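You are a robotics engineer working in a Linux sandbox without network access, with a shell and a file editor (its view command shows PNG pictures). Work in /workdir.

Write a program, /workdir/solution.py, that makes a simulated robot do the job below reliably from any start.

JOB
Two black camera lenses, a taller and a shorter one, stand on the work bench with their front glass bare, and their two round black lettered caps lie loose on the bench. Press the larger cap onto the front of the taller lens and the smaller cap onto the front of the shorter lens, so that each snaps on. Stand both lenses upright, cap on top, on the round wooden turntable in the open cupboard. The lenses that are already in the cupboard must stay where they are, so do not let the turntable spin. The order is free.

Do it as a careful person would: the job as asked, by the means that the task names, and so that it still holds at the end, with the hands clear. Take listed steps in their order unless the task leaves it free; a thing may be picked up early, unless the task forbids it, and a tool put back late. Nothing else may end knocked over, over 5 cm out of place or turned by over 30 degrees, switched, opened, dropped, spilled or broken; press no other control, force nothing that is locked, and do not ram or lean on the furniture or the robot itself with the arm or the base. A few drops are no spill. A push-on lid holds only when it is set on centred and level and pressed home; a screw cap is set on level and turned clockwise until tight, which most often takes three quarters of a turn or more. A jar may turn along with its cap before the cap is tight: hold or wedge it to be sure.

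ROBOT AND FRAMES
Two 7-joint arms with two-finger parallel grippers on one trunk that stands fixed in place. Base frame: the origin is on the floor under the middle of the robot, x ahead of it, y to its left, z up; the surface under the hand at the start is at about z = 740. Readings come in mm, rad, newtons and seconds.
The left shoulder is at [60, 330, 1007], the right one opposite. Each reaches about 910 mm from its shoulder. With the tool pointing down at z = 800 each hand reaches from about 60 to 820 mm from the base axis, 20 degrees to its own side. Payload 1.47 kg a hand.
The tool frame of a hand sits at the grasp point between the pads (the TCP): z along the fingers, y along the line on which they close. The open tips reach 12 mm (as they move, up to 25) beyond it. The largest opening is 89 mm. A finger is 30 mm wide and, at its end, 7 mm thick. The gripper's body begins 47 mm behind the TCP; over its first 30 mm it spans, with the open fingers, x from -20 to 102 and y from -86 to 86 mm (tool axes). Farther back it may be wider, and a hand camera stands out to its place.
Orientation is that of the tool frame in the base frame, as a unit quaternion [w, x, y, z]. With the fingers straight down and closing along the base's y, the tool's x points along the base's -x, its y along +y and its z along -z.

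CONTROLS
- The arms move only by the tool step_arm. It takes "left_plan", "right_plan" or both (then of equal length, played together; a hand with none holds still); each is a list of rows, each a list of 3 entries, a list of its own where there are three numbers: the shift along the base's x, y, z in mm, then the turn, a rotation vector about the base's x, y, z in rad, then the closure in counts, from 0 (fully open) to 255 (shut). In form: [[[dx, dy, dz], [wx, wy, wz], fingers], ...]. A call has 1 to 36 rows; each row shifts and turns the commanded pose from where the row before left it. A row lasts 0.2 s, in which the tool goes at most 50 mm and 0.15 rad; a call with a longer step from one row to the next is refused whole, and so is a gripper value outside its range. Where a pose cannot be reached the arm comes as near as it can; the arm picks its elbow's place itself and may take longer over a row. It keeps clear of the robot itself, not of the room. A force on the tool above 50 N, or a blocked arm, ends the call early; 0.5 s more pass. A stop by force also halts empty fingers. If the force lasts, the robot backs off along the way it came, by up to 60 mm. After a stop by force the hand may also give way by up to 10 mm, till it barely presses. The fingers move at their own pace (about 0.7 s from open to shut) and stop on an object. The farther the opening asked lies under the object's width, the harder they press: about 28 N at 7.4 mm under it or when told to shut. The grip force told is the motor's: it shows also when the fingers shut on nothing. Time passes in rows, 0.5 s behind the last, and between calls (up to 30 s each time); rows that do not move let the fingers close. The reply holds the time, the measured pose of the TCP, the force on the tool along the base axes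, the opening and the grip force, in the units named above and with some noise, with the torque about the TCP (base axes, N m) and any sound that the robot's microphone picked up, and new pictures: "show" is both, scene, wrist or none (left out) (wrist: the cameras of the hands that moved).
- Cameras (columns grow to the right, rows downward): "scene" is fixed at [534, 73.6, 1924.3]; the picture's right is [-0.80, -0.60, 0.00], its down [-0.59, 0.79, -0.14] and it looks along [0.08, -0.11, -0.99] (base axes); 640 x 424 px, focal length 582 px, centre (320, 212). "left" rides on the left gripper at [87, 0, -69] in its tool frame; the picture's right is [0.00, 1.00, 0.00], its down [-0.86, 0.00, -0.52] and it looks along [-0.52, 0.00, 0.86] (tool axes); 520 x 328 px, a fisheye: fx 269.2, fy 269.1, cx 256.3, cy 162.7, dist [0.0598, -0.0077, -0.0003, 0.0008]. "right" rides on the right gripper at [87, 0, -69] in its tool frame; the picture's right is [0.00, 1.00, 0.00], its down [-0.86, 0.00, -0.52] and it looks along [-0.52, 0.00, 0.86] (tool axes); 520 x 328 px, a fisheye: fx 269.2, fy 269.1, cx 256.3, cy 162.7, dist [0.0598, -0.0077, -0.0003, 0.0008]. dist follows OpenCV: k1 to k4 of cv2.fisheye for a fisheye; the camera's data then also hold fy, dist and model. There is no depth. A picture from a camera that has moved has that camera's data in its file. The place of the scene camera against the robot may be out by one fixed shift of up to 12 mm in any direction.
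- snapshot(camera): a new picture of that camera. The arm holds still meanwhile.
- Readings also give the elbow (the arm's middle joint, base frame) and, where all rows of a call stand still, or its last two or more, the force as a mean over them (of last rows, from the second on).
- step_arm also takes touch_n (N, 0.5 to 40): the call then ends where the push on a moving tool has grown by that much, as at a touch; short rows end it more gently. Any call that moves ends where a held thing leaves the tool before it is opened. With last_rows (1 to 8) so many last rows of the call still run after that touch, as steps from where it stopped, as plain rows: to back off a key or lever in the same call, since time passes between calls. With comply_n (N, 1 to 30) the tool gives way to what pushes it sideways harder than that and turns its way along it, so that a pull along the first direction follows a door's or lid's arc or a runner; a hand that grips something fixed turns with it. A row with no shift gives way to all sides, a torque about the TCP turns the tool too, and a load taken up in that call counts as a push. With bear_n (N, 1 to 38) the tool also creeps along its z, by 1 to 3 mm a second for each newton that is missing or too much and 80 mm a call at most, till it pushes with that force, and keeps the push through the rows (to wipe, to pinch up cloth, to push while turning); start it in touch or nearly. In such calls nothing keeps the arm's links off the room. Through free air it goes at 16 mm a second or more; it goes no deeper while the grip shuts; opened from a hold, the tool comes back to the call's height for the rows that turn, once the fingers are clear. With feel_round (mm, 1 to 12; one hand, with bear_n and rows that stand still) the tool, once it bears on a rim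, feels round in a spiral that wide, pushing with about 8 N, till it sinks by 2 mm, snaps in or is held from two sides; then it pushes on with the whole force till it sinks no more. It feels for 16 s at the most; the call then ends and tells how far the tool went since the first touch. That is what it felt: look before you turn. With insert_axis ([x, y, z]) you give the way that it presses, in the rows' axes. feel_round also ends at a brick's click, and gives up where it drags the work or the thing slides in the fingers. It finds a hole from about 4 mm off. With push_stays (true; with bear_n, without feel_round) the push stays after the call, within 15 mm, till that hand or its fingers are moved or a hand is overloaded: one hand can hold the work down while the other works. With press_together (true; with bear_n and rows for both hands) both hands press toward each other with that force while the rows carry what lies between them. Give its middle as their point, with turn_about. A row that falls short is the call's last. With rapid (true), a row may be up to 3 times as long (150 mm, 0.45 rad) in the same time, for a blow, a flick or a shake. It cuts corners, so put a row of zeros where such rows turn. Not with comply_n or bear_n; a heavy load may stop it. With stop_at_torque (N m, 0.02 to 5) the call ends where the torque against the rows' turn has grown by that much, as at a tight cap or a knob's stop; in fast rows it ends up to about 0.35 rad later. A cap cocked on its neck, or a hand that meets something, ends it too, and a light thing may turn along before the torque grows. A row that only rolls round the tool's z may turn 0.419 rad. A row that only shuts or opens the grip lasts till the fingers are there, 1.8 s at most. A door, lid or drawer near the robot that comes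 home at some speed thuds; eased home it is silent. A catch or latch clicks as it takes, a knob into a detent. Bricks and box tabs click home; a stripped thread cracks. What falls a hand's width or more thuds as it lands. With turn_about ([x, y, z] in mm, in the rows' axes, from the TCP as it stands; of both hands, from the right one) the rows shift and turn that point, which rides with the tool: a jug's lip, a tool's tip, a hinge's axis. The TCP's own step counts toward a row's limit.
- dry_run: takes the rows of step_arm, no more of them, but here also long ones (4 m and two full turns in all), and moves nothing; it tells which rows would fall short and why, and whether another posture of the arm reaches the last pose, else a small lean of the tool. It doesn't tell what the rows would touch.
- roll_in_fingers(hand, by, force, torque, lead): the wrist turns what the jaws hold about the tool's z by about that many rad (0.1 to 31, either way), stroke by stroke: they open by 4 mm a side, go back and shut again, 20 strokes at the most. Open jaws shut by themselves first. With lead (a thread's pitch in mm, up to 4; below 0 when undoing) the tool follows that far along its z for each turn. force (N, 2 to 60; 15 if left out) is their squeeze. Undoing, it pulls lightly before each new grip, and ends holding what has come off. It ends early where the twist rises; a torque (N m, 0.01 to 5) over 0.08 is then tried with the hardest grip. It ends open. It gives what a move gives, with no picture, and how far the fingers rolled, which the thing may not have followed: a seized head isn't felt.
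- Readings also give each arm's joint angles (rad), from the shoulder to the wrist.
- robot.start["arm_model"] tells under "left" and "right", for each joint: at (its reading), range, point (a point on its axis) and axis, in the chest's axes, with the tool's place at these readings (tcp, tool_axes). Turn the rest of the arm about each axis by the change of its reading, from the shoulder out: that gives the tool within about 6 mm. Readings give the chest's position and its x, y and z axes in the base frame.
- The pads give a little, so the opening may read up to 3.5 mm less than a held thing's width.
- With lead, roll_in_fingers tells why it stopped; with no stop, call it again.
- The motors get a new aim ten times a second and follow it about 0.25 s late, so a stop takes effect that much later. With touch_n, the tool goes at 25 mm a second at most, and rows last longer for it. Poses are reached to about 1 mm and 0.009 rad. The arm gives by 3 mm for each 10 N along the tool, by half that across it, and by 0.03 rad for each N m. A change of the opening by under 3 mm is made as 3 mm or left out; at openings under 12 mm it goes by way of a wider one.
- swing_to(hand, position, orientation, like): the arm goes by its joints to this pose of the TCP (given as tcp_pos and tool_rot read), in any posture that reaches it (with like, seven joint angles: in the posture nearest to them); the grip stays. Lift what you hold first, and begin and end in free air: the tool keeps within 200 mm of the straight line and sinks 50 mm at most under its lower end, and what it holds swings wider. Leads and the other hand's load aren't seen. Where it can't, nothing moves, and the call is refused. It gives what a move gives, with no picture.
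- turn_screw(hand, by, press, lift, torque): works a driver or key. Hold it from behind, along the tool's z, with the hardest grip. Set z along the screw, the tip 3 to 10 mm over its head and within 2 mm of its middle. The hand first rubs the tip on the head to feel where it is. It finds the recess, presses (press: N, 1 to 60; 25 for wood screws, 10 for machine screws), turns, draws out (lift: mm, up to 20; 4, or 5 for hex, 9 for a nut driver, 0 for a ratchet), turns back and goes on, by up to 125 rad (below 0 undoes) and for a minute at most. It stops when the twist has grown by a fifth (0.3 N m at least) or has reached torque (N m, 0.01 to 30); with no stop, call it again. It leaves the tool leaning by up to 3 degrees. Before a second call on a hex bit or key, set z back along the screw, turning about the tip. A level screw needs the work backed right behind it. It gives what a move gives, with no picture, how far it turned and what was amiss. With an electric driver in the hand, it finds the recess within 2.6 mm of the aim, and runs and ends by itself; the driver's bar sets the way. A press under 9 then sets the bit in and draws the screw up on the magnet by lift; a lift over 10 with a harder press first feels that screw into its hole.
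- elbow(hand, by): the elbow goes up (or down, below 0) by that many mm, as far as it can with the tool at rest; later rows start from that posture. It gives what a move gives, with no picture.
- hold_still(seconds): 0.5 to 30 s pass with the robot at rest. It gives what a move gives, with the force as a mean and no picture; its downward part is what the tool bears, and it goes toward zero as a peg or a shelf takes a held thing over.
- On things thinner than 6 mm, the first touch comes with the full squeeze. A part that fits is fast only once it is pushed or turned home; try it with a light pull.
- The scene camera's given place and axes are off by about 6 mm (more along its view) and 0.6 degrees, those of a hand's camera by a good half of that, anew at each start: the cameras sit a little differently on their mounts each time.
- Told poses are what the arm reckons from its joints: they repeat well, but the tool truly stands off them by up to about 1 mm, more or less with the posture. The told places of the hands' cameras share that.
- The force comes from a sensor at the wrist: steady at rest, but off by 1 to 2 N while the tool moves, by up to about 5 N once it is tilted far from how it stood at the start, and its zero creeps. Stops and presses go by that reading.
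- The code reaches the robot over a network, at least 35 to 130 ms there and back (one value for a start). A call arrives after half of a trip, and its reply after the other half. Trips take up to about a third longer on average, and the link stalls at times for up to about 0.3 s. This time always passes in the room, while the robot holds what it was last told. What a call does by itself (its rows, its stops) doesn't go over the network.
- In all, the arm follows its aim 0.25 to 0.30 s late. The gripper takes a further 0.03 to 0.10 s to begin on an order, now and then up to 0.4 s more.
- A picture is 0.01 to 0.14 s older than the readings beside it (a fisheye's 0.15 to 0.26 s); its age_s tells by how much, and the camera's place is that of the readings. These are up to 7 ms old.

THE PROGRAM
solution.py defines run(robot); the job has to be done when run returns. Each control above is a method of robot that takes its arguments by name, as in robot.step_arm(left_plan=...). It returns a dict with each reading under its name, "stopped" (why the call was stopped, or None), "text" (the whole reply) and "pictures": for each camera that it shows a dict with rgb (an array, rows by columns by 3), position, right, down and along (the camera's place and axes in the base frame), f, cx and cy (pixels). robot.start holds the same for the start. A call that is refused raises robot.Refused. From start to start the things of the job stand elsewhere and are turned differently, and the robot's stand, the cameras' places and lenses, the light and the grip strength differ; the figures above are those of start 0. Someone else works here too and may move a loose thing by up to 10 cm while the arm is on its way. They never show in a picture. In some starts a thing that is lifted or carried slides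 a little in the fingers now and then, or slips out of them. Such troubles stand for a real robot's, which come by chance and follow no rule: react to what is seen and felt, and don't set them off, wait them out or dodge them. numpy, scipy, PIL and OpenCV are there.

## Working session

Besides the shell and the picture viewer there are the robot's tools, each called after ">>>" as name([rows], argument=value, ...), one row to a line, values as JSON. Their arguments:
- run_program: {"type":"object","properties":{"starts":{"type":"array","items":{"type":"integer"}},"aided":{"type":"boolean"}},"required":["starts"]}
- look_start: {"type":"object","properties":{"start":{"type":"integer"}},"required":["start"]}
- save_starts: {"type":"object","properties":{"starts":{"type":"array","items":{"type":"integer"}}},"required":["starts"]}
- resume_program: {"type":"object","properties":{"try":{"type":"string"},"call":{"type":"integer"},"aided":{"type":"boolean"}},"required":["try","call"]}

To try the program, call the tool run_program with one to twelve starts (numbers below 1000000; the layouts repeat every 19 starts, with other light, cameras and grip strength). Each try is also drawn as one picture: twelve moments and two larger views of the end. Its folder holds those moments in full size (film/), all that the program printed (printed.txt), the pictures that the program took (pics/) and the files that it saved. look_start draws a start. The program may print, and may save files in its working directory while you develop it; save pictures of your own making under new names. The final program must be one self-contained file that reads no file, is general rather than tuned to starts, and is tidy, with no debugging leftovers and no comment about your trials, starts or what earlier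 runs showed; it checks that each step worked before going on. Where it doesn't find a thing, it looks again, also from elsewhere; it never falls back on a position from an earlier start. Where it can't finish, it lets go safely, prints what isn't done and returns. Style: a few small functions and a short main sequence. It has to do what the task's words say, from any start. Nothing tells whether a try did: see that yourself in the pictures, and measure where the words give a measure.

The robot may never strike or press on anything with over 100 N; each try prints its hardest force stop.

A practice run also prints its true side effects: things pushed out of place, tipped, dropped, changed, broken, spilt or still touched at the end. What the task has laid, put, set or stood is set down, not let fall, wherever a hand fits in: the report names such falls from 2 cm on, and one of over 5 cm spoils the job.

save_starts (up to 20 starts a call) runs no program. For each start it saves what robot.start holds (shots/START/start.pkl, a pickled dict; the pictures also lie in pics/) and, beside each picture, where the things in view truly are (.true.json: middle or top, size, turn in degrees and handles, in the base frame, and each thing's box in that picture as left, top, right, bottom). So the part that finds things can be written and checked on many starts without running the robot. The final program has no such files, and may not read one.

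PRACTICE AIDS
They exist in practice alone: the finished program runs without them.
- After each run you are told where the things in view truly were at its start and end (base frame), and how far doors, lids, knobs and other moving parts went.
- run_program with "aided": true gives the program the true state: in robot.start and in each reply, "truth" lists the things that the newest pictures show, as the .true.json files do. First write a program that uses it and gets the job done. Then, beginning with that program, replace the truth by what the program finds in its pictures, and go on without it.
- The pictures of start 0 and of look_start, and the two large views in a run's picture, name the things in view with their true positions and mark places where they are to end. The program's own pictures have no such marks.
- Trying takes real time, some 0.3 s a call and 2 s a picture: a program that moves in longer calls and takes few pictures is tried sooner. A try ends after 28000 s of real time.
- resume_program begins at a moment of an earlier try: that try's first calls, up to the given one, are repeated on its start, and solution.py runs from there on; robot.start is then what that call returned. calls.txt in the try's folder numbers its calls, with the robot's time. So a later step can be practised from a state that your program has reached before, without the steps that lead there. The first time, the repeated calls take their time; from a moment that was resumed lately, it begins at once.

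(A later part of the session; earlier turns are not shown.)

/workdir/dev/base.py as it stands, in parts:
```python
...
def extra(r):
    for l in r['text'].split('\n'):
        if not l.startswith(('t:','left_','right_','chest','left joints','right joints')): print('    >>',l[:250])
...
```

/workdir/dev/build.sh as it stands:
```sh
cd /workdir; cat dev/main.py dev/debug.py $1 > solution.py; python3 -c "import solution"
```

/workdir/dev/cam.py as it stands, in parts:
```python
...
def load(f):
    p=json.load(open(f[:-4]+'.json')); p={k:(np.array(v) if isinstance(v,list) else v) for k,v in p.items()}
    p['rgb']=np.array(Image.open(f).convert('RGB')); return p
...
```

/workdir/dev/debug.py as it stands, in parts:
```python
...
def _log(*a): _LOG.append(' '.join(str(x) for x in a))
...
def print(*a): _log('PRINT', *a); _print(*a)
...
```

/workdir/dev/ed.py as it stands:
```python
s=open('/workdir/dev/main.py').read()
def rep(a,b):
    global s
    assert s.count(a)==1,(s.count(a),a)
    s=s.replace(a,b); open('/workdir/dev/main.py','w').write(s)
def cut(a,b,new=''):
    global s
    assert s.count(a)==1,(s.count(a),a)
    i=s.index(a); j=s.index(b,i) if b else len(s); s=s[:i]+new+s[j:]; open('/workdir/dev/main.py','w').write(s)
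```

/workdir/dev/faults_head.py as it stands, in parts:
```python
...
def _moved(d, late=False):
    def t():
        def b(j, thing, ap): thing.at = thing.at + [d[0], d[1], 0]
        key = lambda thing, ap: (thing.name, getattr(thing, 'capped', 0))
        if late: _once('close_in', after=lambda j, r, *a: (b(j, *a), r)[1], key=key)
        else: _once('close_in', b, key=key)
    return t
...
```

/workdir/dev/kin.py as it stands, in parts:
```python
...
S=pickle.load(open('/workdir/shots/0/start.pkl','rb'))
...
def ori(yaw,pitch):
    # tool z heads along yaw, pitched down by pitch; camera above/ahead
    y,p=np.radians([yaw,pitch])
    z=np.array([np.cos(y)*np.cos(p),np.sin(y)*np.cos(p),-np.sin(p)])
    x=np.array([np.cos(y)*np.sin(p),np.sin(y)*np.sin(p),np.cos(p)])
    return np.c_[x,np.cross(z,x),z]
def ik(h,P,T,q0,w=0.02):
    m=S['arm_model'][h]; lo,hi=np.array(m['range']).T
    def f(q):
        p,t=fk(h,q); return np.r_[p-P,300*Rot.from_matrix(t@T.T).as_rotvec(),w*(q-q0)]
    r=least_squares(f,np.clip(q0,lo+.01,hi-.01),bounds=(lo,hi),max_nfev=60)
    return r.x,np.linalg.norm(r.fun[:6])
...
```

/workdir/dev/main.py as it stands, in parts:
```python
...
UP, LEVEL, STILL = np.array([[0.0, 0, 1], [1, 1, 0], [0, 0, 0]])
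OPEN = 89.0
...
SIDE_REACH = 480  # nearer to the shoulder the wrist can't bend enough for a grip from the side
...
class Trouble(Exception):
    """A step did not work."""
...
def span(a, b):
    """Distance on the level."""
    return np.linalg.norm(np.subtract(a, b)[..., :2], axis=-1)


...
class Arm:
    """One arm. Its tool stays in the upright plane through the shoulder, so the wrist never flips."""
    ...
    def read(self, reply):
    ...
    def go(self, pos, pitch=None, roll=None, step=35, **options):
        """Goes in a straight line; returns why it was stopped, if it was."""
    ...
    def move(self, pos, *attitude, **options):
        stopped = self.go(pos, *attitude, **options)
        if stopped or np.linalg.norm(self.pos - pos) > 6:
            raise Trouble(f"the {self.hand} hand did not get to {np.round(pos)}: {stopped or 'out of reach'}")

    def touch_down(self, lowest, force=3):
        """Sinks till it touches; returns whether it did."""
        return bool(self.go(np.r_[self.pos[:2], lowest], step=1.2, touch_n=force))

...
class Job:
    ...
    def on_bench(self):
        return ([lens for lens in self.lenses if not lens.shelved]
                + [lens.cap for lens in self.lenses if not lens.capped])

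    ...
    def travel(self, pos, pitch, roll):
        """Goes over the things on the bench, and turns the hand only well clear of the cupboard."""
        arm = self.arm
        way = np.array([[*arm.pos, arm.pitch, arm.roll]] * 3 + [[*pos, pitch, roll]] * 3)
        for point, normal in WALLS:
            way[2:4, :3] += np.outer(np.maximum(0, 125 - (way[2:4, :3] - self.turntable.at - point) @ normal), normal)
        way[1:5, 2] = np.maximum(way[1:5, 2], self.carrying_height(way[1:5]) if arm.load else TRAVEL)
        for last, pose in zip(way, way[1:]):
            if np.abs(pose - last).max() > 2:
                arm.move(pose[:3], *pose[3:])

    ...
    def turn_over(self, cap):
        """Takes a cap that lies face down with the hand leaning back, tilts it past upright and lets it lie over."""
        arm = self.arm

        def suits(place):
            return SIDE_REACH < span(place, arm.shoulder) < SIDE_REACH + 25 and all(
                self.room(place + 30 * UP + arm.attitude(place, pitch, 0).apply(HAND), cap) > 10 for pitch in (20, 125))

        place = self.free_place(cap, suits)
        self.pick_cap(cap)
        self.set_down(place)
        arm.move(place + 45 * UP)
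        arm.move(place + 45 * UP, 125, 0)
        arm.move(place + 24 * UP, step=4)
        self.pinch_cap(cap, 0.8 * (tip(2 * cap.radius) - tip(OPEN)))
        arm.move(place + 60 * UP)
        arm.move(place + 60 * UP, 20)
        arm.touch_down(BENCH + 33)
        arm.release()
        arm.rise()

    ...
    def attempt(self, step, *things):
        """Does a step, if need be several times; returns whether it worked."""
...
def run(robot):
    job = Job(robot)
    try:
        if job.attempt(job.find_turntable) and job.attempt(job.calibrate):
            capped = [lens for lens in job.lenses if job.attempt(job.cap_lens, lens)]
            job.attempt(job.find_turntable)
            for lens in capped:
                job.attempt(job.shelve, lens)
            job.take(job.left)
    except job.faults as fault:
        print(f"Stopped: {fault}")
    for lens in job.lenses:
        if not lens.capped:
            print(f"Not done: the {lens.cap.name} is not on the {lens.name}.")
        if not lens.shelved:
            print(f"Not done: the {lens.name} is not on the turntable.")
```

```bash
cd /workdir && sed 's/ M \[[^]]*\]//; s/ q \[.*//' runs/018_start10/log.txt | grep -v "discs\|letter" | tail -22 | cut -c1-200; echo ======; sed 's/ M \[[^]]*\]//' runs/018_start1/log.txt | grep -v "discs" | awk '/== turn_over/{c++} c>=1' | sed -n '14,62p' | cut -c1-170
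```

```text
#125 190.2 swing l [ 430.4  170.8 1050.4] F [0.8, 0.0, 0.1] op 88.9 0.1
== pick_cap  smaller cap
    roll 0 room 26
    roll 0 room 26
#126 193.7 step_ l [ 406.4 -101.6  903.9] F [0.2, -0.1, 0.3] op 88.9 0.0
#127 look 28
    fit smaller cap [28] [ 407.3 -100.1  740. ] d [-0.3  0.2  0. ] match 1.00 
PRINT inject after close_in
#128 199.9 step_ l [407.3 -77.8 776.2] F [0.1, 0.0, 0.3] op 88.9 0.1
#129 201.7 step_ l [407.5 -78.9 757.1] F [-0.9, -1.0, 2.1] op 88.9 0.3
#130 202.8 step_ l [408.  -77.9 757.4] F [0.3, 0.1, 1.4] op 88.9 0.2
    >> touch
#131 204.0 step_ l [406.7 -78.5 764.3] F [0.4, -0.1, -0.2] op 88.9 0.0
#132 205.6 step_ l [408.1 -81.4 770.6] F [-0.5, -0.9, 8.9] op 52.8 2.0
PRINT cap_lens: the smaller cap is not in the fingers
== let_go 
#133 208.1 step_ l [408.1 -81.3 770.8] F [0.2, -0.2, 0.0] op 88.9 0.2
#134 209.9 step_ l [407.  -78.4 899.2] F [0.2, -0.1, 0.2] op 88.9 0.1
PRINT Stopped: the left hand did not get to [408. -81. 905.]: out of reach
PRINT Not done: the taller lens is not on the turntable.
PRINT Not done: the smaller cap is not on the shorter lens.
PRINT Not done: the shorter lens is not on the turntable.
======
#35 66.5 step_ l [330.   78.8 758.3] F [-2.1, -0.5, 3.8] op 73.2 27.7 q [0.58, 0.13, 0.16, 2.61, -0.06, 0.41, 0.04]
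== set_down  
    roll -80 room 31
#36 67.6 step_ l [330.7  79.6 771. ] F [-0.4, 0.1, -0.8] op 73.2 28.1 q [0.58, 0.08, 0.16, 2.62, -0.04, 0.44, 0.03]
#37 71.4 step_ l [405.3 -10.  772.1] F [-0.5, 0.1, -0.5] op 73.2 27.9 q [0.79, 0.37, -0.01, 2.19, 0.01, 0.58, 1.39]
#38 74.7 step_ l [405.4 -10.3 758.5] F [-0.4, 0.1, -0.1] op 73.2 27.8 q [0.79, 0.4, -0.01, 2.19, 0.01, 0.55, 1.39]
    >> touch
#39 76.1 step_ l [405.4 -10.3 758.5] F [-0.4, 0.3, -0.4] op 88.8 0.1 q [0.79, 0.4, -0.01, 2.19, 0.01, 0.55, 1.39]
#40 77.1 step_ l [405.5 -10.  785. ] F [-0.4, 0.1, -0.5] op 88.8 0.0 q [0.8, 0.34, -0.02, 2.18, 0.0, 0.63, 1.4]
#41 81.3 step_ l [405.9 -10.2 785.3] F [-0.3, 0.0, -0.5] op 88.8 0.1 q [0.62, 0.8, 0.22, 1.43, -0.13, 1.54, 0.09]
#42 83.3 step_ l [404.8 -10.1 764.2] F [0.4, 0.1, -0.4] op 88.8 0.1 q [0.62, 0.84, 0.22, 1.44, -0.13, 1.5, 0.09]
#43 85.3 step_ l [404.4 -10.2 758.7] F [-0.2, 0.2, 0.3] op 88.8 0.1 q [0.62, 0.84, 0.21, 1.45, -0.14, 1.48, 0.1]
    >> touch
#44 86.5 step_ l [405.5 -10.2 762.6] F [-0.3, 0.0, -0.3] op 88.8 0.1 q [0.62, 0.84, 0.22, 1.43, -0.14, 1.5, 0.09]
#45 88.0 step_ l [406.1 -10.3 763.3] F [1.6, 0.3, 2.2] op 74.0 27.9 q [0.62, 0.84, 0.21, 1.43, -0.14, 1.5, 0.09]
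#46 89.3 step_ l [405.  -10.  799.8] F [-0.4, 0.2, -0.2] op 74.0 27.2 q [0.62, 0.78, 0.22, 1.43, -0.13, 1.57, 0.09]
#47 93.3 step_ l [405.  -10.5 799.9] F [0.3, 0.8, -0.8] op 74.0 27.6 q [1.15, 0.89, -0.35, 2.6, 0.04, -1.51, 0.3]
#48 99.0 step_ l [405.  -10.6 772.3] F [0.0, 1.1, 1.1] op 74.0 28.1 q [1.12, 1.0, -0.32, 2.53, 0.06, -1.56, 0.31]
#49 100.3 step_ l [404.8 -10.4 771.9] F [0.5, 0.8, -0.6] op 88.4 0.1 q [1.12, 1.0, -0.32, 2.53, 0.06, -1.56, 0.31]
#50 102.0 step_ l [405.  -10.3 905. ] F [0.5, 0.8, -0.8] op 88.4 0.1 q [1.22, 0.41, -0.46, 2.79, -0.04, -1.24, 0.18]
== cap_lens  taller lens
== survey  taller lens
#51 105.0 step_ l [ 429.9  170.2 1050.7] F [0.1, 0.2, -0.8] op 88.4 0.1 q [-0.02, -0.74, 0.39, 2.63, 0.5, 0.65, -0.37]
#52 106.3 swing l [ 429.6  169.5 1049.6] F [0.2, 0.3, -0.7] op 88.4 0.0 q [0.41, -0.69, -0.0, 2.65, -0.01, 0.57, 0.01]
#53 107.4 step_ l [ 430.5  170.6 1050.1] F [-0.2, 0.5, -0.8] op 88.4 0.0 q [0.41, -0.69, -0.01, 2.65, -0.0, 0.57, -0.01]
#54 look 12
    T wide-angle lens front cap [397.0, -7.0, 744.0] 180
#55 109.3 step_ l [ 519.8   49.9 1050.2] F [-0.4, 0.4, -0.6] op 88.4 0.1 q [0.48, -0.19, 0.06, 2.26, 0.01, 0.46, -0.0]
#56 look 13
#57 111.6 step_ l [ 390.6  -90.3 1050. ] F [-0.1, 0.2, -0.8] op 88.4 0.0 q [0.68, -0.21, 0.22, 2.27, 0.09, 0.47, -0.07]
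#58 look 14
    fit smaller cap [12, 13, 14] [ 350.4 -100.5  740. ] d [ 0.4 -0.5  0. ] match 0.98 
    letter 32.4 [ 350.  -100.   746.5] [12, 13, 14]
    fit larger cap [12, 13, 14] [663.1 453.3 740. ] d [1.1 1.3 0. ] match 1.00 
    letter 1.1 [662.  452.  746.5] [12, 13, 14]
    fit larger cap [12, 13, 14] [396.8  -6.9 740. ] d [-1.2 -0.9  0. ] match 1.00 
    letter 0.8 [398.   -6.  746.5] [12, 13, 14]
    fit taller lens [12, 13, 14] [529.4 119.6 740. ] d [ 1.4 -0.4  0. ] match 0.99 
    fit shorter lens [12, 13, 14] [529.6 -20.3 740. ] d [-0.4 -0.3  0. ] match 0.87 
    letter 2.7 [529.4 119.6 845. ] [12, 13, 14]
#59 114.6 swing l [ 430.4  169.  1049.7] F [0.0, 0.7, -0.9] op 88.4 0.1 q [0.41, -0.69, -0.0, 2.65, 0.0, 0.58, -0.0]
== turn_over  larger cap
== free_place  larger cap 
PRINT cap_lens: there is no free place for the larger cap
== let_go 
#60 116.7 step_ l [ 430.   170.6 1049.9] F [0.0, 0.3, -0.8] op 88.4 0.1 q [0.41, -0.69, -0.01, 2.65, 0.0, 0.58, -0.01]
== cap_lens  taller lens
== survey  taller lens
#61 117.5 swing l [ 430.   170.5 1049.8] F [0.1, 0.4, -0.7] op 88.4 0.1 q [0.41, -0.69, -0.01, 2.65, 0.0, 0.58, -0.01]
```

```bash
cd /workdir && for s in 9 12; do echo == $s; sed 's/ M \[[^]]*\]//; s/ q \[.*//' runs/018_start$s/log.txt | grep -v "discs\|letter" | grep -B4 -A9 "== tug_cap" | cut -c1-130 | head -32; done; grep -h "fit.*lens \[[0-9]*\]\|fit.*cap \[[0-9]*\]" runs/018_start8/log.txt runs/018_start17/log.txt | grep -v inhand | grep 740 | cut -c1-110
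```

```text
== 9
#70 112.4 step_ l [534.5 123.3 870.3] F [-0.8, -0.5, 40.6] op 0.0 21.8
#71 113.2 step_ l [534.5 123.2 870.2] F [-0.9, 0.3, 44.9] op 0.0 22.3
#72 114.9 step_ l [533.9 123.5 880.9] F [0.2, -0.1, -0.1] op 0.0 23.6
#73 116.8 step_ l [534.1 123.5 881.5] F [0.2, -0.1, -0.1] op 88.8 0.1
== tug_cap  taller lens
    roll 0 room 53
#74 117.8 step_ l [533.9 122.9 905.7] F [0.3, 0.1, 0.1] op 88.8 0.1
#75 118.9 step_ l [534.  122.8 872.1] F [0.2, -0.2, 0.1] op 88.8 0.1
#76 120.8 step_ l [533.7 122.9 858.4] F [0.3, -0.1, 0.1] op 88.8 0.1
#77 122.3 step_ l [533.8 122.9 858.8] F [0.3, 0.0, 0.9] op 73.6 26.3
#78 123.9 step_ l [533.9 122.1 865.5] F [0.3, 0.0, -0.1] op 73.6 26.6
== lay_cap  taller lens
    roll 0 room 54
#79 125.1 step_ l [533.7 122.7 873.6] F [0.2, -0.1, 0.0] op 73.6 26.3
--
#136 204.4 step_ l [533.9 -17.2 828.1] F [0.1, 0.5, 37.0] op 0.0 21.8
#137 205.3 step_ l [533.9 -17.2 828.1] F [-0.5, 0.6, 41.0] op 0.0 22.3
#138 206.8 step_ l [533.5 -16.6 839. ] F [0.7, -0.1, -0.2] op 0.0 20.6
#139 208.8 step_ l [533.6 -16.5 839.1] F [0.6, 0.0, 0.0] op 88.8 0.0
== tug_cap  shorter lens
    roll 0 room 39
#140 210.1 step_ l [533.5 -16.7 905.1] F [0.4, -0.1, -0.1] op 88.8 0.0
#141 211.4 step_ l [534.9 -17.3 905.3] F [0.3, -0.1, 0.0] op 88.8 0.0
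#142 212.9 step_ l [533.  -16.6 833.6] F [0.3, -0.1, 0.1] op 88.8 0.0
#143 214.7 step_ l [534.  -17.3 818.1] F [0.3, -0.2, 0.2] op 88.8 0.0
#144 216.4 step_ l [534.1 -17.4 818.5] F [0.4, -0.6, 1.0] op 64.0 28.0
#145 218.3 step_ l [534.1 -17.2 827.5] F [0.5, -0.2, -0.3] op 64.0 27.9
== lay_cap  shorter lens
    roll -10 room 26
== 12
    >> heard: snap
#54 90.4 step_ l [529.2  69.8 879.5] F [-0.1, 0.1, -0.1] op 0.0 19.5
#55 92.2 step_ l [529.2  69.9 880. ] F [-0.1, -0.1, 0.1] op 88.8 0.0
PRINT inject after press_cap
== tug_cap  taller lens
    roll 0 room 53
#56 93.2 step_ l [529.4  70.1 905.5] F [-0.1, 0.1, 0.0] op 88.8 0.1
#57 94.2 step_ l [530.1  70.4 872.6] F [-0.1, 0.1, 0.0] op 88.8 0.1
#58 96.0 step_ l [529.8  69.4 858.2] F [0.0, 0.1, 0.1] op 88.8 0.0
#59 97.4 step_ l [529.8  69.4 858.6] F [0.0, 0.2, 0.9] op 73.1 26.2
#60 99.0 step_ l [529.1  70.2 865.5] F [0.0, 0.0, -3.9] op 73.1 26.3
#61 101.3 step_ l [529.7  69.9 858.7] F [0.1, -0.2, -2.6] op 73.1 26.7
    >> touch
#62 102.7 step_ l [529.7  70.  858.6] F [-0.1, 0.1, 0.0] op 88.8 0.1
--
    >> heard: snap
#99 157.3 step_ l [529.2 -69.7 837.6] F [-0.6, 0.3, 0.1] op 0.0 22.8
#100 159.1 step_ l [529.5 -69.9 838.1] F [0.0, 0.2, 0.0] op 88.8 0.1
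PRINT inject after press_cap
== tug_cap  shorter lens
    roll 0 room 45
#101 160.3 step_ l [529.6 -69.7 905.5] F [-0.2, 0.1, 0.2] op 88.8 0.0
#102 161.8 step_ l [529.6 -69.8 904.3] F [-0.1, 0.1, 0.2] op 88.8 0.1
#103 163.1 step_ l [529.2 -70.5 833.7] F [-0.1, 0.1, 0.2] op 88.8 0.0
#104 164.9 step_ l [529.3 -70.3 818.7] F [-0.1, 0.1, 0.4] op 88.8 0.0
#105 166.5 step_ l [529.4 -70.3 819.2] F [0.0, 0.2, 1.2] op 63.9 27.7
#106 168.3 step_ l [529.6 -70.  826.5] F [-0.2, 0.3, -2.9] op 63.9 28.0
#107 170.6 step_ l [529.3 -70.3 819.4] F [-0.1, 0.1, -2.0] op 63.9 27.9
    >> touch
    fit larger cap [11] [477.5 130.7 740. ] d [-10.7  12.    0. ] match 0.93 
    fit taller lens [12] [583.4 151.2 740. ] d [-10.4  11.3   0. ] match 0.83 
    fit smaller cap [16] [497.6 -49.3 740. ] d [-10.4  11.9   0. ] match 0.93 
    fit shorter lens [17] [530.4  30.6 740. ] d [-10.4  11.8   0. ] match 0.82 
    fit taller lens [23] [584.3 150.9 740. ] d [-9.6 11.8  0. ] match 0.67 
    fit taller lens [24] [583.9 165.8 740. ] d [-0.4 -0.2  0. ] match 0.69 
    fit shorter lens [30] [530.3  29.8 740. ] d [-10.6  11.4   0. ] match 0.89 
    fit larger cap [11] [311.2  56.6 740. ] d [-7.8 -3.   0. ] match 0.12 
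    fit larger cap [15] [357.7  29.9 740. ] d [-1. -0.  0.] match 0.96 
    fit taller lens [16] [490.8  99.9 740. ] d [0. 0. 0.] match 0.00 
    fit taller lens [20] [530.2  69.2 740. ] d [-0.7 -0.7  0. ] match 1.00 
    fit smaller cap [24] [ 343.7 -126.6  740. ] d [ 5. -6.  0.] match 0.04 
    fit smaller cap [28] [ 378.1 -150.2  740. ] d [-0.2  0.2  0. ] match 0.99 
    fit shorter lens [29] [483.2 -40.6 740. ] d [-7.6 -0.6  0. ] match 0.03 
    fit shorter lens [33] [530.1 -70.3 740. ] d [-0.8 -0.2  0. ] match 0.95 
    fit taller lens [39] [486.8 102.6 740. ] d [-4.2  3.   0. ] match 0.06 
    fit taller lens [43] [530.6  69.1 740. ] d [-0.3 -0.7  0. ] match 0.83 
    fit shorter lens [49] [491.1 -50.  740. ] d [ -0.3 -10.    0. ] match 0.05 
    fit shorter lens [53] [530.3 -70.7 740. ] d [-0.3 -0.4  0. ] match 1.00 
```

```bash
cd /workdir && python3 - <<'EOF'
import glob,re,numpy as np
A={}; sink=[]
for d in sorted(glob.glob('/workdir/runs/01[4567]_*')):
    s=int(d.split('start')[1]); first={}
    L=open(d+'/log.txt').read().split('\n')
    for i,l in enumerate(L):
        m=re.match(r' +fit (\w+ \w+) \[([\d, ]+)\] \[([^\]]*)\].*match ([\d.]+)',l)
        if m and 'inhand' not in l and float(m[4])>.55:
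            p=np.array([float(x) for x in m[3].split()])
            if p[2]<745 and p[1]<380: first.setdefault(m[1],p[:2])
        if l.endswith('>> touch') and L[i-1].startswith('#') and L[i-2].startswith('#') and 'op 8' in L[i-1]:
            z=[float(re.search(r'\[([^\]]*)\]',L[i-k])[1].split()[2]) for k in (2,1)]
            if z[1]<760: sink.append(z)
    A.setdefault(s%19,[]).append((s,first))
for k,v in sorted(A.items()):
    for n in v[0][1]:
        P=np.array([f[n] for s,f in v if n in f])
        if np.ptp(P,axis=0).max()>14: print(k,n,[s for s,f in v],P.round().tolist())
sink=np.array(sink); print(len(sink),sink.min(0),sink.max(0),np.sort(sink[:,0]-sink[:,1])[:6])
EOF
sed -n 1,40p dev/kin.py
```

```text
78 [755.6 751.8] [757.1 753.7] [2.9 3.  3.  3.  3.  3.1]
import numpy as np,pickle
from scipy.spatial.transform import Rotation as Rot
from scipy.optimize import least_squares
S=pickle.load(open('/workdir/shots/0/start.pkl','rb'))
def fk(h,q,all=False):
    m=S['arm_model'][h]; R=np.eye(3); t=np.array(S['chest position'],float); pts=[]
    for a,p,q0,qi in zip(m['axis'],m['point'],m['at'],q):
        a=np.array(a);p=np.array(p); pts.append(R@p+t)
        r=Rot.from_rotvec(a/np.linalg.norm(a)*(qi-q0)).as_matrix()
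        t=t+R@(p-r@p); R=R@r
    P=R@np.array(m['tcp'])+t; T=R@np.array(m['tool_axes']).T
    return (P,T,np.array(pts)) if all else (P,T)
def ori(yaw,pitch):
    # tool z heads along yaw, pitched down by pitch; camera above/ahead
    y,p=np.radians([yaw,pitch])
    z=np.array([np.cos(y)*np.cos(p),np.sin(y)*np.cos(p),-np.sin(p)])
    x=np.array([np.cos(y)*np.sin(p),np.sin(y)*np.sin(p),np.cos(p)])
    return np.c_[x,np.cross(z,x),z]
def ik(h,P,T,q0,w=0.02):
    m=S['arm_model'][h]; lo,hi=np.array(m['range']).T
    def f(q):
        p,t=fk(h,q); return np.r_[p-P,300*Rot.from_matrix(t@T.T).as_rotvec(),w*(q-q0)]
    r=least_squares(f,np.clip(q0,lo+.01,hi-.01),bounds=(lo,hi),max_nfev=60)
    return r.x,np.linalg.norm(r.fun[:6])
if __name__=='__main__':
    np.set_printoptions(precision=2,suppress=True,linewidth=200)
    for h in ['left','right']:
        print(fk(h,np.zeros(7),True))
```

```bash
cd /workdir/dev
python3 - <<'EOF'
from kin import *
np.set_printoptions(precision=2,suppress=True,linewidth=200)
print(np.array(S['arm_model']['left']['range']).T)
for az in (-55,-20):
  for r in (460,480,520,550,580,600):
    P=np.array([60+r*np.cos(np.radians(az)),330+r*np.sin(np.radians(az)),0]); o=[]
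    for pitch,z in ((125,758),(125,800),(20,772),(20,800),(20,905)):
        q,e=ik('left',P+[0,0,z],ori(az,pitch),np.array([-np.radians(az),.8,0,1.4 if pitch>90 else 2.5,0,1.5 if pitch>90 else -1.5,0]),w=.3)
        o.append('e%.0f q4 %.2f q6 %.2f'%(e,q[3],q[5]))
    print(az,r,*o,sep=' | ')
EOF
```

```text
[[-3.05 -2.02 -3.05 -0.05 -3.05 -1.66 -3.05]
 [ 3.05  2.06  3.05  3.16  3.05  3.11  3.05]]
-55 | 460 | e0 q4 1.58 q6 1.42 | e0 q4 1.58 q6 1.50 | e0 q4 2.59 q6 -1.64 | e0 q4 2.66 q6 -1.60 | e0 q4 2.87 q6 -1.29
-55 | 480 | e0 q4 1.47 q6 1.47 | e0 q4 1.46 q6 1.55 | e0 q4 2.54 q6 -1.58 | e0 q4 2.61 q6 -1.53 | e0 q4 2.80 q6 -1.25
-55 | 520 | e0 q4 1.19 q6 1.59 | e0 q4 1.18 q6 1.67 | e0 q4 2.44 q6 -1.46 | e0 q4 2.50 q6 -1.42 | e0 q4 2.67 q6 -1.16
-55 | 550 | e0 q4 0.89 q6 1.73 | e0 q4 0.88 q6 1.80 | e0 q4 2.35 q6 -1.38 | e0 q4 2.41 q6 -1.34 | e0 q4 2.57 q6 -1.10
-55 | 580 | e8 q4 0.40 q6 1.94 | e9 q4 0.40 q6 2.00 | e0 q4 2.26 q6 -1.30 | e0 q4 2.31 q6 -1.26 | e0 q4 2.47 q6 -1.04
-55 | 600 | e23 q4 0.40 q6 1.91 | e25 q4 0.40 q6 1.97 | e0 q4 2.19 q6 -1.24 | e0 q4 2.25 q6 -1.20 | e0 q4 2.40 q6 -1.00
-20 | 460 | e0 q4 1.58 q6 1.42 | e0 q4 1.58 q6 1.50 | e0 q4 2.59 q6 -1.64 | e0 q4 2.66 q6 -1.60 | e0 q4 2.87 q6 -1.29
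-20 | 480 | e0 q4 1.47 q6 1.47 | e0 q4 1.46 q6 1.55 | e0 q4 2.54 q6 -1.58 | e0 q4 2.61 q6 -1.53 | e0 q4 2.80 q6 -1.25
-20 | 520 | e0 q4 1.19 q6 1.59 | e0 q4 1.18 q6 1.67 | e0 q4 2.44 q6 -1.46 | e0 q4 2.50 q6 -1.42 | e0 q4 2.67 q6 -1.16
-20 | 550 | e0 q4 0.89 q6 1.73 | e0 q4 0.88 q6 1.80 | e0 q4 2.35 q6 -1.38 | e0 q4 2.41 q6 -1.34 | e0 q4 2.57 q6 -1.10
-20 | 580 | e8 q4 0.40 q6 1.94 | e9 q4 0.40 q6 2.00 | e0 q4 2.26 q6 -1.30 | e0 q4 2.31 q6 -1.26 | e0 q4 2.47 q6 -1.04
-20 | 600 | e24 q4 0.40 q6 1.91 | e25 q4 0.40 q6 1.97 | e0 q4 2.19 q6 -1.24 | e0 q4 2.25 q6 -1.20 | e0 q4 2.40 q6 -1.00
```

```bash
cd /workdir/dev && cat > /tmp/e3.py <<'EOF'
import sys; sys.path.insert(0,'/workdir/dev')
from ed import *
rep('''        stopped = self.go(pos, *attitude, **options)
        if stopped or np''','''        stopped = self.go(pos, *attitude, **options)
        if not stopped and np.linalg.norm(self.pos - pos) > 4:
            stopped = self.go(pos, **options)
        if stopped or np''')
rep('''        arm = self.arm
        if not arm.touch_down(arm.pos[2] - 10):
            raise Trouble("the bench is not felt")
''','''        arm, start = self.arm, self.arm.pos[2]
        if not arm.touch_down(start - 10) or arm.pos[2] > start - 1.5:
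            raise Trouble(f"the bench is not felt beside the {cap.name}")
''')
rep('< SIDE_REACH + 25 and all(','< SIDE_REACH + 65 and all(')
rep('''        arm.move(place + 45 * UP)
        arm.move(place + 45 * UP, 125, 0)
''','''        self.travel(place + 45 * UP, 125, 0)
''')
EOF
python3 /tmp/e3.py; cat > /tmp/t.py <<'EOF'
import sys; sys.path.insert(0,'/workdir/dev')
import main,pickle,glob,re,numpy as np,time
from types import SimpleNamespace as NS
def job(s):
    d=[d for d in glob.glob('/workdir/runs/01[4567]_*') if int(d.split('start')[1])%19==s][0]
    j=main.Job(NS(start=pickle.load(open(f'/workdir/shots/{s}/start.pkl','rb')),Refused=KeyError)); j.arm=j.left; first={}
    for l in open(d+'/log.txt'):
        m=re.match(r' +fit ([a-z ]+) \[([\d, ]+)\] \[([^\]]*)\].*match ([\d.]+)',l)
        if m and float(m[4])>.45:
            p=np.array([float(x) for x in m[3].split()])
            if p[1]<380: first.setdefault(m[1],p)
    for t in j.on_bench()+[j.turntable]: t.at=first[t.name]
    return j
if __name__=='__main__':
  for s in range(19):
    j=job(s); o=[]
    for l in j.lenses:
        j.arm=j.left if main.span([l.at,l.cap.at],j.left.shoulder).max()<main.TOP_REACH else j.right
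        fp=main.Job.free_place; R=[]
        j.free_place=lambda *a: (R.append(fp(j,*a)),1/0)
        t=time.time()
        try: j.turn_over(l.cap)
        except (ZeroDivisionError,main.Trouble): pass
        o.append((j.arm.hand[0],l.cap.at[:2].round().tolist(),R[0][:2].round().tolist() if R else None)); l.capped=True
    print(s,*o)
EOF
python3 /tmp/t.py
```

```text
0 ('l', [515.0, 58.0], [395.0, -17.0]) ('l', [535.0, -104.0], [400.0, -89.0])
1 ('l', [328.0, 81.0], [403.0, -9.0]) ('l', [349.0, -99.0], [349.0, -99.0])
2 ('l', [531.0, 60.0], [411.0, -0.0]) ('l', [550.0, -100.0], [400.0, -85.0])
3 ('l', [608.0, 80.0], [413.0, 5.0]) ('r', [627.0, -102.0], [552.0, -162.0])
4 ('l', [380.0, 75.0], [410.0, 0.0]) ('l', [400.0, -107.0], [400.0, -92.0])
5 ('l', [358.0, 82.0], None) ('l', [379.0, -98.0], [379.0, -98.0])
6 ('l', [347.0, 78.0], None) ('l', [366.0, -100.0], [366.0, -100.0])
7 ('l', [561.0, 108.0], [411.0, -42.0]) ('l', [581.0, -52.0], [431.0, -67.0])
8 ('l', [481.0, 137.0], [541.0, 302.0]) ('l', [500.0, -45.0], [440.0, -60.0])
9 ('l', [323.0, 79.0], [398.0, -11.0]) ('l', [343.0, -100.0], [343.0, -100.0])
10 ('l', [391.0, 81.0], None) ('l', [410.0, -100.0], [395.0, -100.0])
11 ('l', [611.0, 82.0], [416.0, 7.0]) ('r', [630.0, -98.0], [555.0, -158.0])
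12 ('l', [379.0, 35.0], [394.0, -25.0]) ('l', [399.0, -146.0], [369.0, -116.0])
13 ('l', [560.0, 58.0], [410.0, -2.0]) ('l', [580.0, -101.0], [400.0, -86.0])
14 ('l', [596.0, 32.0], [416.0, -43.0]) ('r', [616.0, -147.0], [526.0, -207.0])
15 ('l', [368.0, 78.0], [413.0, 3.0]) ('l', [388.0, -101.0], [388.0, -101.0])
16 ('l', [556.0, 110.0], [406.0, -25.0]) ('l', [574.0, -51.0], [424.0, -51.0])
17 ('l', [356.0, 32.0], [386.0, -28.0]) ('l', [376.0, -143.0], [376.0, -113.0])
18 ('l', [368.0, 131.0], None) ('l', [387.0, -50.0], [387.0, -50.0])
```

```bash
cd /workdir/dev && cat > /tmp/e4.py <<'EOF'
import sys; sys.path.insert(0,'/workdir/dev')
from ed import *
rep('''            capped = [lens for lens in job.lenses if job.attempt(job.cap_lens, lens)]
            job.attempt(job.find_turntable)
            for lens in capped:
                job.attempt(job.shelve, lens)
''','''            for lens in 2 * job.lenses:  # in a second round the bench is emptier
                if not lens.capped:
                    job.attempt(job.cap_lens, lens)
            job.attempt(job.find_turntable)  # more exactly, now that the camera is calibrated
            for lens in job.lenses:
                if lens.capped:
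                    job.attempt(job.shelve, lens)
''')
EOF
python3 /tmp/e4.py; cp main.py main_v5.py
cat >> faults_head.py <<'EOF'
def _slip(cap_at, lens_z):
    def t():
        f = Arm.play; done = set()
        def g(s, steps, **k):
            r = f(s, steps, **k); L = s.load
            if L and L.name not in done:
                lens = isinstance(L, Lens)
                if (lens and lens_z and s.pitch < 45 and s.pos[2] - s.hang > lens_z) or (not lens and cap_at(s, L)):
                    done.add(L.name); _log('PRINT inject slip', s.pos); s.width = OPEN; f(s, [(STILL, STILL)] * 3)
            return r
        Arm.play = g
    return t
def _hidden():
    f = Job.identify; st = {'n': 0}
    def g(j, views):
        f(j, views)
        cap = j.lenses[1].cap
        if j.lenses[0].capped and not j.lenses[1].handled: cap.at = None; cap.handled = True; j.arm.lost_at = j.lenses[1].at
    Job.identify = g
EOF
cat faults_head.py > extra.py; cat >> extra.py <<'EOF'
_TESTS = {5: _flip, 3: _flip, 10: _moved((0, 22), True), 9: _moved((-60, 20), True), 12: _slip(lambda s, L: span(s.pos, L.at) > 20, 800), 13: _slip(lambda s, L: s.pos[2] > 790, 950), 17: _hidden}
EOF
sh build.sh dev/extra.py
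```

```text
(no output)
```

>>> run_program(starts=[5,3,10,9,12,13,17], aided=true)

```text
start 5: the program ran to its end; ended at 445 s after 249 calls; force stops 0; side effects: none; picture: runs/019_start5/film.png
truly, at the start (base frame, mm): ultra-wide lens middle [530.0, -20.0, 771.0], turned -90.0 degrees; wide-angle lens middle [530.0, 120.0, 792.0], turned -90.0 degrees; turntable platter top [991.0, 1.0, 983.0], turned -90.0 degrees; cupboard wing latch middle [540.0, -345.0, 1172.0], turned to 90.0 degrees (shut 0.0, open 90.0)
truly, at the end (base frame, mm): ultra-wide lens middle [871.0, -11.0, 1014.0], turned -76.0 degrees; wide-angle lens middle [906.0, 86.0, 1035.0], turned -82.0 degrees; cupboard wing latch middle [540.0, -345.0, 1172.0], turned to 90.0 degrees (shut 0.0, open 90.0); left cupboard door middle [773.0, 389.0, 990.0], turned to 0.0 degrees (shut 0.0, open 125.0); right cupboard door middle [646.0, -255.0, 990.0], turned to 128.0 degrees (shut 0.0, open 128.0); clear uv filter middle [545.0, 445.0, 743.0], turned -80.0 degrees
truly, parts that move: cupboard wing latch turns from 0 (shut) to 90 (open) degrees: 90 at the start, 90 to 90 on the way, 90 at the end; right cupboard door turns from 0 (shut) to 128 (open) degrees: 128 at the start, 128 to 128 on the way, 128 at the end; wide-angle lens focus ring turns from 0 (shut) to 120 (open) degrees: 0 at the start, 0 to 0 on the way, 0 at the end; ultra-wide lens focus ring turns from 0 (shut) to 120 (open) degrees: 0 at the start, 0 to 0 on the way, 0 at the end; left cupboard door turns from 0 (shut) to 125 (open) degrees: 0 at the start, 0 to 0 on the way, 0 at the end; portrait lens focus ring turns from 0 (shut) to 120 (open) degrees: 0 at the start, 0 to 0 on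 the way, 0 at the end; reportage lens focus switch slides from 0 (shut) to 5 (open) mm: 0 at the start, 0 to 0 on the way, 0 at the end; reportage lens focus ring turns from 0 (shut) to 120 (open) degrees: 0 at the start, 0 to 0 on the way, 0 at the end
cap_lens: there is no free place for the larger cap
cap_lens: the smaller cap has slipped out of the fingers

start 3: the program ran to its end; ended at 530 s after 288 calls; force stops 0; side effects: none; picture: runs/019_start3/film.png
truly, at the start (base frame, mm): ultra-wide lens middle [530.0, -20.0, 771.0], turned -90.0 degrees; wide-angle lens middle [530.0, 120.0, 792.0], turned -90.0 degrees; turntable platter top [991.0, 1.0, 983.0], turned -90.0 degrees; cupboard wing latch middle [540.0, -345.0, 1172.0], turned to 90.0 degrees (shut 0.0, open 90.0); right cupboard door middle [646.0, -255.0, 990.0], turned to 128.0 degrees (shut 0.0, open 128.0)
truly, at the end (base frame, mm): ultra-wide lens middle [876.0, -11.0, 1014.0], turned -75.0 degrees; wide-angle lens middle [913.0, 85.0, 1035.0], turned -82.0 degrees; cupboard wing latch middle [540.0, -345.0, 1172.0], turned to 90.0 degrees (shut 0.0, open 90.0); left cupboard door middle [773.0, 389.0, 990.0], turned to 0.0 degrees (shut 0.0, open 125.0); right cupboard door middle [646.0, -255.0, 990.0], turned to 128.0 degrees (shut 0.0, open 128.0); clear uv filter middle [545.0, 445.0, 743.0], turned -80.0 degrees
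truly, parts that move: cupboard wing latch turns from 0 (shut) to 90 (open) degrees: 90 at the start, 90 to 90 on the way, 90 at the end; right cupboard door turns from 0 (shut) to 128 (open) degrees: 128 at the start, 128 to 128 on the way, 128 at the end; wide-angle lens focus ring turns from 0 (shut) to 120 (open) degrees: 0 at the start, 0 to 0 on the way, 0 at the end; ultra-wide lens focus ring turns from 0 (shut) to 120 (open) degrees: 0 at the start, 0 to 0 on the way, 0 at the end; ultra-wide lens aperture ring turns from 0 (shut) to 51 (open) degrees: 0 at the start, 0 to 0 on the way, 0 at the end; left cupboard door turns from 0 (shut) to 125 (open) degrees: 0 at the start, 0 to 0 on the way, 0 at the end; reportage lens focus ring turns from 0 (shut) to 120 (open) degrees: 0 at the start, 0 to 0 on the way, 0 at the end; reportage lens focus switch slides from 0 (shut) to 5 (open) mm: 0 at the start, 0 to 0 on the way, 0 at the end

start 10: the program ran to its end; ended at 524 s after 325 calls; force stops 0; side effects: none; picture: runs/019_start10/film.png
truly, at the start (base frame, mm): ultra-wide lens middle [530.0, -20.0, 771.0], turned -90.0 degrees; wide-angle lens middle [530.0, 120.0, 792.0], turned -90.0 degrees; turntable platter top [991.0, 1.0, 983.0], turned -90.0 degrees; cupboard wing latch middle [540.0, -345.0, 1172.0], turned to 90.0 degrees (shut 0.0, open 90.0); right cupboard door middle [646.0, -255.0, 990.0], turned to 128.0 degrees (shut 0.0, open 128.0); wide-angle lens focus ring middle [530.0, 120.0, 804.0], turned to 0.0 degrees (shut 0.0, open 120.0)
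truly, at the end (base frame, mm): ultra-wide lens middle [875.0, -12.0, 1014.0], turned -71.0 degrees; wide-angle lens middle [910.0, 82.0, 1035.0], turned -78.0 degrees; cupboard wing latch middle [540.0, -345.0, 1172.0], turned to 90.0 degrees (shut 0.0, open 90.0); left cupboard door middle [773.0, 389.0, 990.0], turned to 0.0 degrees (shut 0.0, open 125.0); right cupboard door middle [646.0, -255.0, 990.0], turned to 128.0 degrees (shut 0.0, open 128.0); clear uv filter middle [545.0, 445.0, 743.0], turned -80.0 degrees
truly, parts that move: cupboard wing latch turns from 0 (shut) to 90 (open) degrees: 90 at the start, 90 to 90 on the way, 90 at the end; right cupboard door turns from 0 (shut) to 128 (open) degrees: 128 at the start, 128 to 128 on the way, 128 at the end; wide-angle lens focus ring turns from 0 (shut) to 120 (open) degrees: 0 at the start, 0 to 0 on the way, 0 at the end; ultra-wide lens focus ring turns from 0 (shut) to 120 (open) degrees: 0 at the start, 0 to 0 on the way, 0 at the end; ultra-wide lens aperture ring turns from 0 (shut) to 51 (open) degrees: 0 at the start, 0 to 0 on the way, 0 at the end; left cupboard door turns from 0 (shut) to 125 (open) degrees: 0 at the start, 0 to 0 on the way, 0 at the end; reportage lens focus ring turns from 0 (shut) to 120 (open) degrees: 0 at the start, 0 to 0 on the way, 0 at the end; reportage lens focus switch slides from 0 (shut) to 5 (open) mm: 0 at the start, 0 to 0 on the way, 0 at the end
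cap_lens: the left hand did not get to [388. 102. 756.]: stopped in row 6 (left hand): the force on the tool changed by as much as was asked; the commanded pose now lies on the row's line, as far along as the tool got
cap_lens: the larger cap has slipped out of the fingers
cap_lens: the bench is not felt beside the smaller cap
shelve: the left hand did not get to [525. 142. 805.]: stopped in row 2 (left hand): the force on the tool changed by as much as was asked; the commanded pose now lies on the row's line, as far along as the tool got
shelve: the shorter lens has slid in the fingers

start 9: the program ran to its end; ended at 580 s after 328 calls; force stops 0; side effects: none; picture: runs/019_start9/film.png
truly, at the start (base frame, mm): ultra-wide lens middle [530.0, -20.0, 771.0], turned -90.0 degrees; wide-angle lens middle [530.0, 120.0, 792.0], turned -90.0 degrees; turntable platter top [991.0, 1.0, 983.0], turned -90.0 degrees; cupboard wing latch middle [540.0, -345.0, 1172.0], turned to 90.0 degrees (shut 0.0, open 90.0); right cupboard door middle [646.0, -255.0, 990.0], turned to 128.0 degrees (shut 0.0, open 128.0); wide-angle lens focus ring middle [530.0, 120.0, 804.0], turned to 0.0 degrees (shut 0.0, open 120.0)
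truly, at the end (base frame, mm): ultra-wide lens middle [874.0, -10.0, 1014.0], turned -68.0 degrees; wide-angle lens middle [913.0, 85.0, 1035.0], turned -82.0 degrees; cupboard wing latch middle [540.0, -345.0, 1172.0], turned to 90.0 degrees (shut 0.0, open 90.0); left cupboard door middle [773.0, 389.0, 990.0], turned to 0.0 degrees (shut 0.0, open 125.0); right cupboard door middle [646.0, -255.0, 990.0], turned to 128.0 degrees (shut 0.0, open 128.0); clear uv filter middle [545.0, 445.0, 743.0], turned -80.0 degrees
truly, parts that move: cupboard wing latch turns from 0 (shut) to 90 (open) degrees: 90 at the start, 90 to 90 on the way, 90 at the end; right cupboard door turns from 0 (shut) to 128 (open) degrees: 128 at the start, 128 to 128 on the way, 128 at the end; wide-angle lens focus ring turns from 0 (shut) to 120 (open) degrees: 0 at the start, 0 to 0 on the way, 0 at the end; ultra-wide lens focus ring turns from 0 (shut) to 120 (open) degrees: 0 at the start, 0 to 0.4 on the way, 0.3 at the end; ultra-wide lens aperture ring turns from 0 (shut) to 51 (open) degrees: 0 at the start, 0 to 0 on the way, 0 at the end; left cupboard door turns from 0 (shut) to 125 (open) degrees: 0 at the start, 0 to 0 on the way, 0 at the end; reportage lens focus ring turns from 0 (shut) to 120 (open) degrees: 0 at the start, 0 to 0 on the way, 0 at the end; portrait lens focus ring turns from 0 (shut) to 120 (open) degrees: 0 at the start, 0 to 0 on the way, 0 at the end
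cap_lens: the larger cap is not in the fingers
cap_lens: the larger cap is not felt on the lens
cap_lens: the bench is not felt beside the smaller cap
cap_lens: the smaller cap is not felt on the lens
shelve: the taller lens is not in the fingers
shelve: the shorter lens is not in the fingers

start 12: the program ran to its end; ended at 971 s after 595 calls; force stops 0; side effects: lens/cap tipped; picture: runs/019_start12/film.png
truly, at the start (base frame, mm): ultra-wide lens middle [530.0, -70.0, 771.0], turned -90.0 degrees; wide-angle lens middle [530.0, 70.0, 792.0], turned -90.0 degrees; turntable platter top [991.0, -49.0, 983.0], turned -90.0 degrees; cupboard wing latch middle [540.0, -395.0, 1172.0], turned to 90.0 degrees (shut 0.0, open 90.0)
truly, at the end (base frame, mm): ultra-wide lens middle [534.0, -71.0, 771.0], turned -88.0 degrees; wide-angle lens middle [910.0, 34.0, 1035.0], turned -78.0 degrees; turntable platter top [991.0, -49.0, 983.0], turned -90.0 degrees; cupboard wing latch middle [540.0, -395.0, 1172.0], turned to 90.0 degrees (shut 0.0, open 90.0); ultra-wide lens focus ring middle [534.0, -71.0, 787.0], turned to 0.0 degrees (shut 0.0, open 120.0); ultra-wide lens front cap middle [492.0, -88.0, 772.0], turned -100.0 degrees; left cupboard door middle [773.0, 339.0, 990.0], turned to -0.0 degrees (shut 0.0, open 125.0); ultra-wide lens aperture ring middle [534.0, -71.0, 760.0], turned to 0.0 degrees (shut 0.0, open 51.0); clear uv filter middle [545.0, 395.0, 743.0], turned -80.0 degrees; rear lens cap middle [534.0, -71.0, 747.0], turned -88.0 degrees; right cupboard door middle [646.0, -305.0, 990.0], turned to 128.0 degrees (shut 0.0, open 128.0)
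truly, parts that move: cupboard wing latch turns from 0 (shut) to 90 (open) degrees: 90 at the start, 90 to 90 on the way, 90 at the end; right cupboard door turns from 0 (shut) to 128 (open) degrees: 128 at the start, 128 to 128 on the way, 128 at the end; wide-angle lens focus ring turns from 0 (shut) to 120 (open) degrees: 0 at the start, 0 to 0.1 on the way, 0.1 at the end; ultra-wide lens focus ring turns from 0 (shut) to 120 (open) degrees: 0 at the start, 0 to 0 on the way, 0 at the end; left cupboard door turns from 0 (shut) to 125 (open) degrees: 0 at the start, 0 to 0 on the way, -0 at the end; ultra-wide lens aperture ring turns from 0 (shut) to 51 (open) degrees: 0 at the start, 0 to 0 on the way, 0 at the end; reportage lens focus switch slides from 0 (shut) to 5 (open) mm: 0 at the start, 0 to 0 on the way, 0 at the end; reportage lens focus ring turns from 0 (shut) to 120 (open) degrees: 0 at the start, 0 to 0 on the way, 0 at the end
cap_lens: the larger cap has slipped out of the fingers
cap_lens: the smaller cap has slipped out of the fingers
cap_lens: the shorter lens is not in the fingers
cap_lens: the smaller cap is not to be seen
cap_lens: the smaller cap is not to be seen
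cap_lens: the smaller cap is not where it was seen
cap_lens: the smaller cap is not to be seen
cap_lens: the smaller cap is not where it was seen
cap_lens: the smaller cap is not to be seen
cap_lens: the smaller cap is not to be seen
cap_lens: the smaller cap is not where it was seen
shelve: the taller lens has slipped out of the fingers
Not done: the smaller cap is not on the shorter lens.
Not done: the shorter lens is not on the turntable.

start 13: the program ran to its end; ended at 276 s after 170 calls; force stops 0; side effects: lens tipped; lens was dropped, not set down; picture: runs/019_start13/film.png
truly, at the start (base frame, mm): ultra-wide lens middle [530.0, -20.0, 771.0], turned -90.0 degrees; wide-angle lens middle [530.0, 120.0, 792.0], turned -90.0 degrees; turntable platter top [991.0, 1.0, 983.0], turned -90.0 degrees; cupboard wing latch middle [540.0, -345.0, 1172.0], turned to 90.0 degrees (shut 0.0, open 90.0); right cupboard door middle [646.0, -255.0, 990.0], turned to 128.0 degrees (shut 0.0, open 128.0)
truly, at the end (base frame, mm): ultra-wide lens middle [529.0, -20.0, 771.0], turned -90.0 degrees; wide-angle lens middle [544.0, 77.0, 777.0], turned -85.0 degrees; turntable platter top [991.0, 1.0, 983.0], turned -90.0 degrees; cupboard wing latch middle [540.0, -345.0, 1172.0], turned to 90.0 degrees (shut 0.0, open 90.0); rear lens cap middle [589.0, 81.0, 774.0], turned -85.0 degrees; portrait lens focus switch middle [949.0, 29.0, 1030.0], slid to 0.0 (shut 0.0, open 5.0); ultra-wide lens front cap middle [529.0, -20.0, 799.0], turned -88.0 degrees; wide-angle lens focus ring middle [532.0, 76.0, 777.0], turned to 0.0 degrees (shut 0.0, open 120.0); ultra-wide lens focus ring middle [529.0, -20.0, 787.0], turned to 0.0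 degrees (shut 0.0, open 120.0); wide-angle lens front cap middle [495.0, 73.0, 779.0], turned -84.0 degrees; shoulder strap middle [870.0, 307.0, 986.0]; rear lens cap middle [900.0, 200.0, 1242.0], turned -90.0 degrees; left cupboard door middle [773.0, 389.0, 990.0], turned to 0.0 degrees (shut 0.0, open 125.0); ultra-wide lens aperture ring middle [529.0, -20.0, 760.0], turned to 0.0 degrees (shut 0.0, open 51.0); right cupboard door middle [646.0, -255.0, 990.0], turned to 128.0 degrees (shut 0.0, open 128.0); portrait lens focus ring middle [990.0, 15.0, 1059.0], turned to 0.0 degrees (shut 0.0, open 120.0)
truly, parts that move: cupboard wing latch turns from 0 (shut) to 90 (open) degrees: 90 at the start, 90 to 90 on the way, 90 at the end; right cupboard door turns from 0 (shut) to 128 (open) degrees: 128 at the start, 128 to 128 on the way, 128 at the end; wide-angle lens focus ring turns from 0 (shut) to 120 (open) degrees: 0 at the start, 0 to 0 on the way, 0 at the end; ultra-wide lens focus ring turns from 0 (shut) to 120 (open) degrees: 0 at the start, 0 to 0 on the way, 0 at the end; ultra-wide lens aperture ring turns from 0 (shut) to 51 (open) degrees: 0 at the start, 0 to 0 on the way, 0 at the end; left cupboard door turns from 0 (shut) to 125 (open) degrees: 0 at the start, 0 to 0 on the way, 0 at the end; reportage lens focus ring turns from 0 (shut) to 120 (open) degrees: 0 at the start, 0 to 0 on the way, 0 at the end; reportage lens focus switch slides from 0 (shut) to 5 (open) mm: 0 at the start, 0 to 0 on the way, 0 at the end
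cap_lens: the larger cap has slipped out of the fingers
cap_lens: the smaller cap has slipped out of the fingers
shelve: the taller lens has slipped out of the fingers
Stopped: the taller lens has slipped out of the fingers
Not done: the taller lens is not on the turntable.
Not done: the shorter lens is not on the turntable.

start 17: the program ran to its end; ended at 299 s after 181 calls; force stops 0; side effects: none; picture: runs/019_start17/film.png
truly, at the start (base frame, mm): ultra-wide lens middle [530.0, -70.0, 771.0], turned -90.0 degrees; wide-angle lens middle [530.0, 70.0, 792.0], turned -90.0 degrees; turntable platter top [991.0, -49.0, 983.0], turned -90.0 degrees; cupboard wing latch middle [540.0, -395.0, 1172.0], turned to 90.0 degrees (shut 0.0, open 90.0); right cupboard door middle [646.0, -305.0, 990.0], turned to 128.0 degrees (shut 0.0, open 128.0); wide-angle lens focus ring middle [530.0, 70.0, 804.0], turned to 0.0 degrees (shut 0.0, open 120.0)
truly, at the end (base frame, mm): ultra-wide lens middle [872.0, -64.0, 1014.0], turned -75.0 degrees; wide-angle lens middle [908.0, 32.0, 1035.0], turned -81.0 degrees; cupboard wing latch middle [540.0, -395.0, 1172.0], turned to 90.0 degrees (shut 0.0, open 90.0); left cupboard door middle [773.0, 339.0, 990.0], turned to 0.0 degrees (shut 0.0, open 125.0); clear uv filter middle [545.0, 395.0, 743.0], turned -80.0 degrees; right cupboard door middle [646.0, -305.0, 990.0], turned to 128.0 degrees (shut 0.0, open 128.0)
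truly, parts that move: cupboard wing latch turns from 0 (shut) to 90 (open) degrees: 90 at the start, 90 to 90 on the way, 90 at the end; right cupboard door turns from 0 (shut) to 128 (open) degrees: 128 at the start, 128 to 128 on the way, 128 at the end; wide-angle lens focus ring turns from 0 (shut) to 120 (open) degrees: 0 at the start, 0 to 0.1 on the way, 0.1 at the end; ultra-wide lens focus ring turns from 0 (shut) to 120 (open) degrees: 0 at the start, 0 to 0 on the way, 0 at the end; left cupboard door turns from 0 (shut) to 125 (open) degrees: 0 at the start, 0 to 0 on the way, 0 at the end; ultra-wide lens aperture ring turns from 0 (shut) to 51 (open) degrees: 0 at the start, 0 to 0 on the way, 0 at the end; reportage lens focus ring turns from 0 (shut) to 120 (open) degrees: 0 at the start, 0 to 0 on the way, 0 at the end; reportage lens focus switch slides from 0 (shut) to 5 (open) mm: 0 at the start, 0 to 0 on the way, 0 at the end
```

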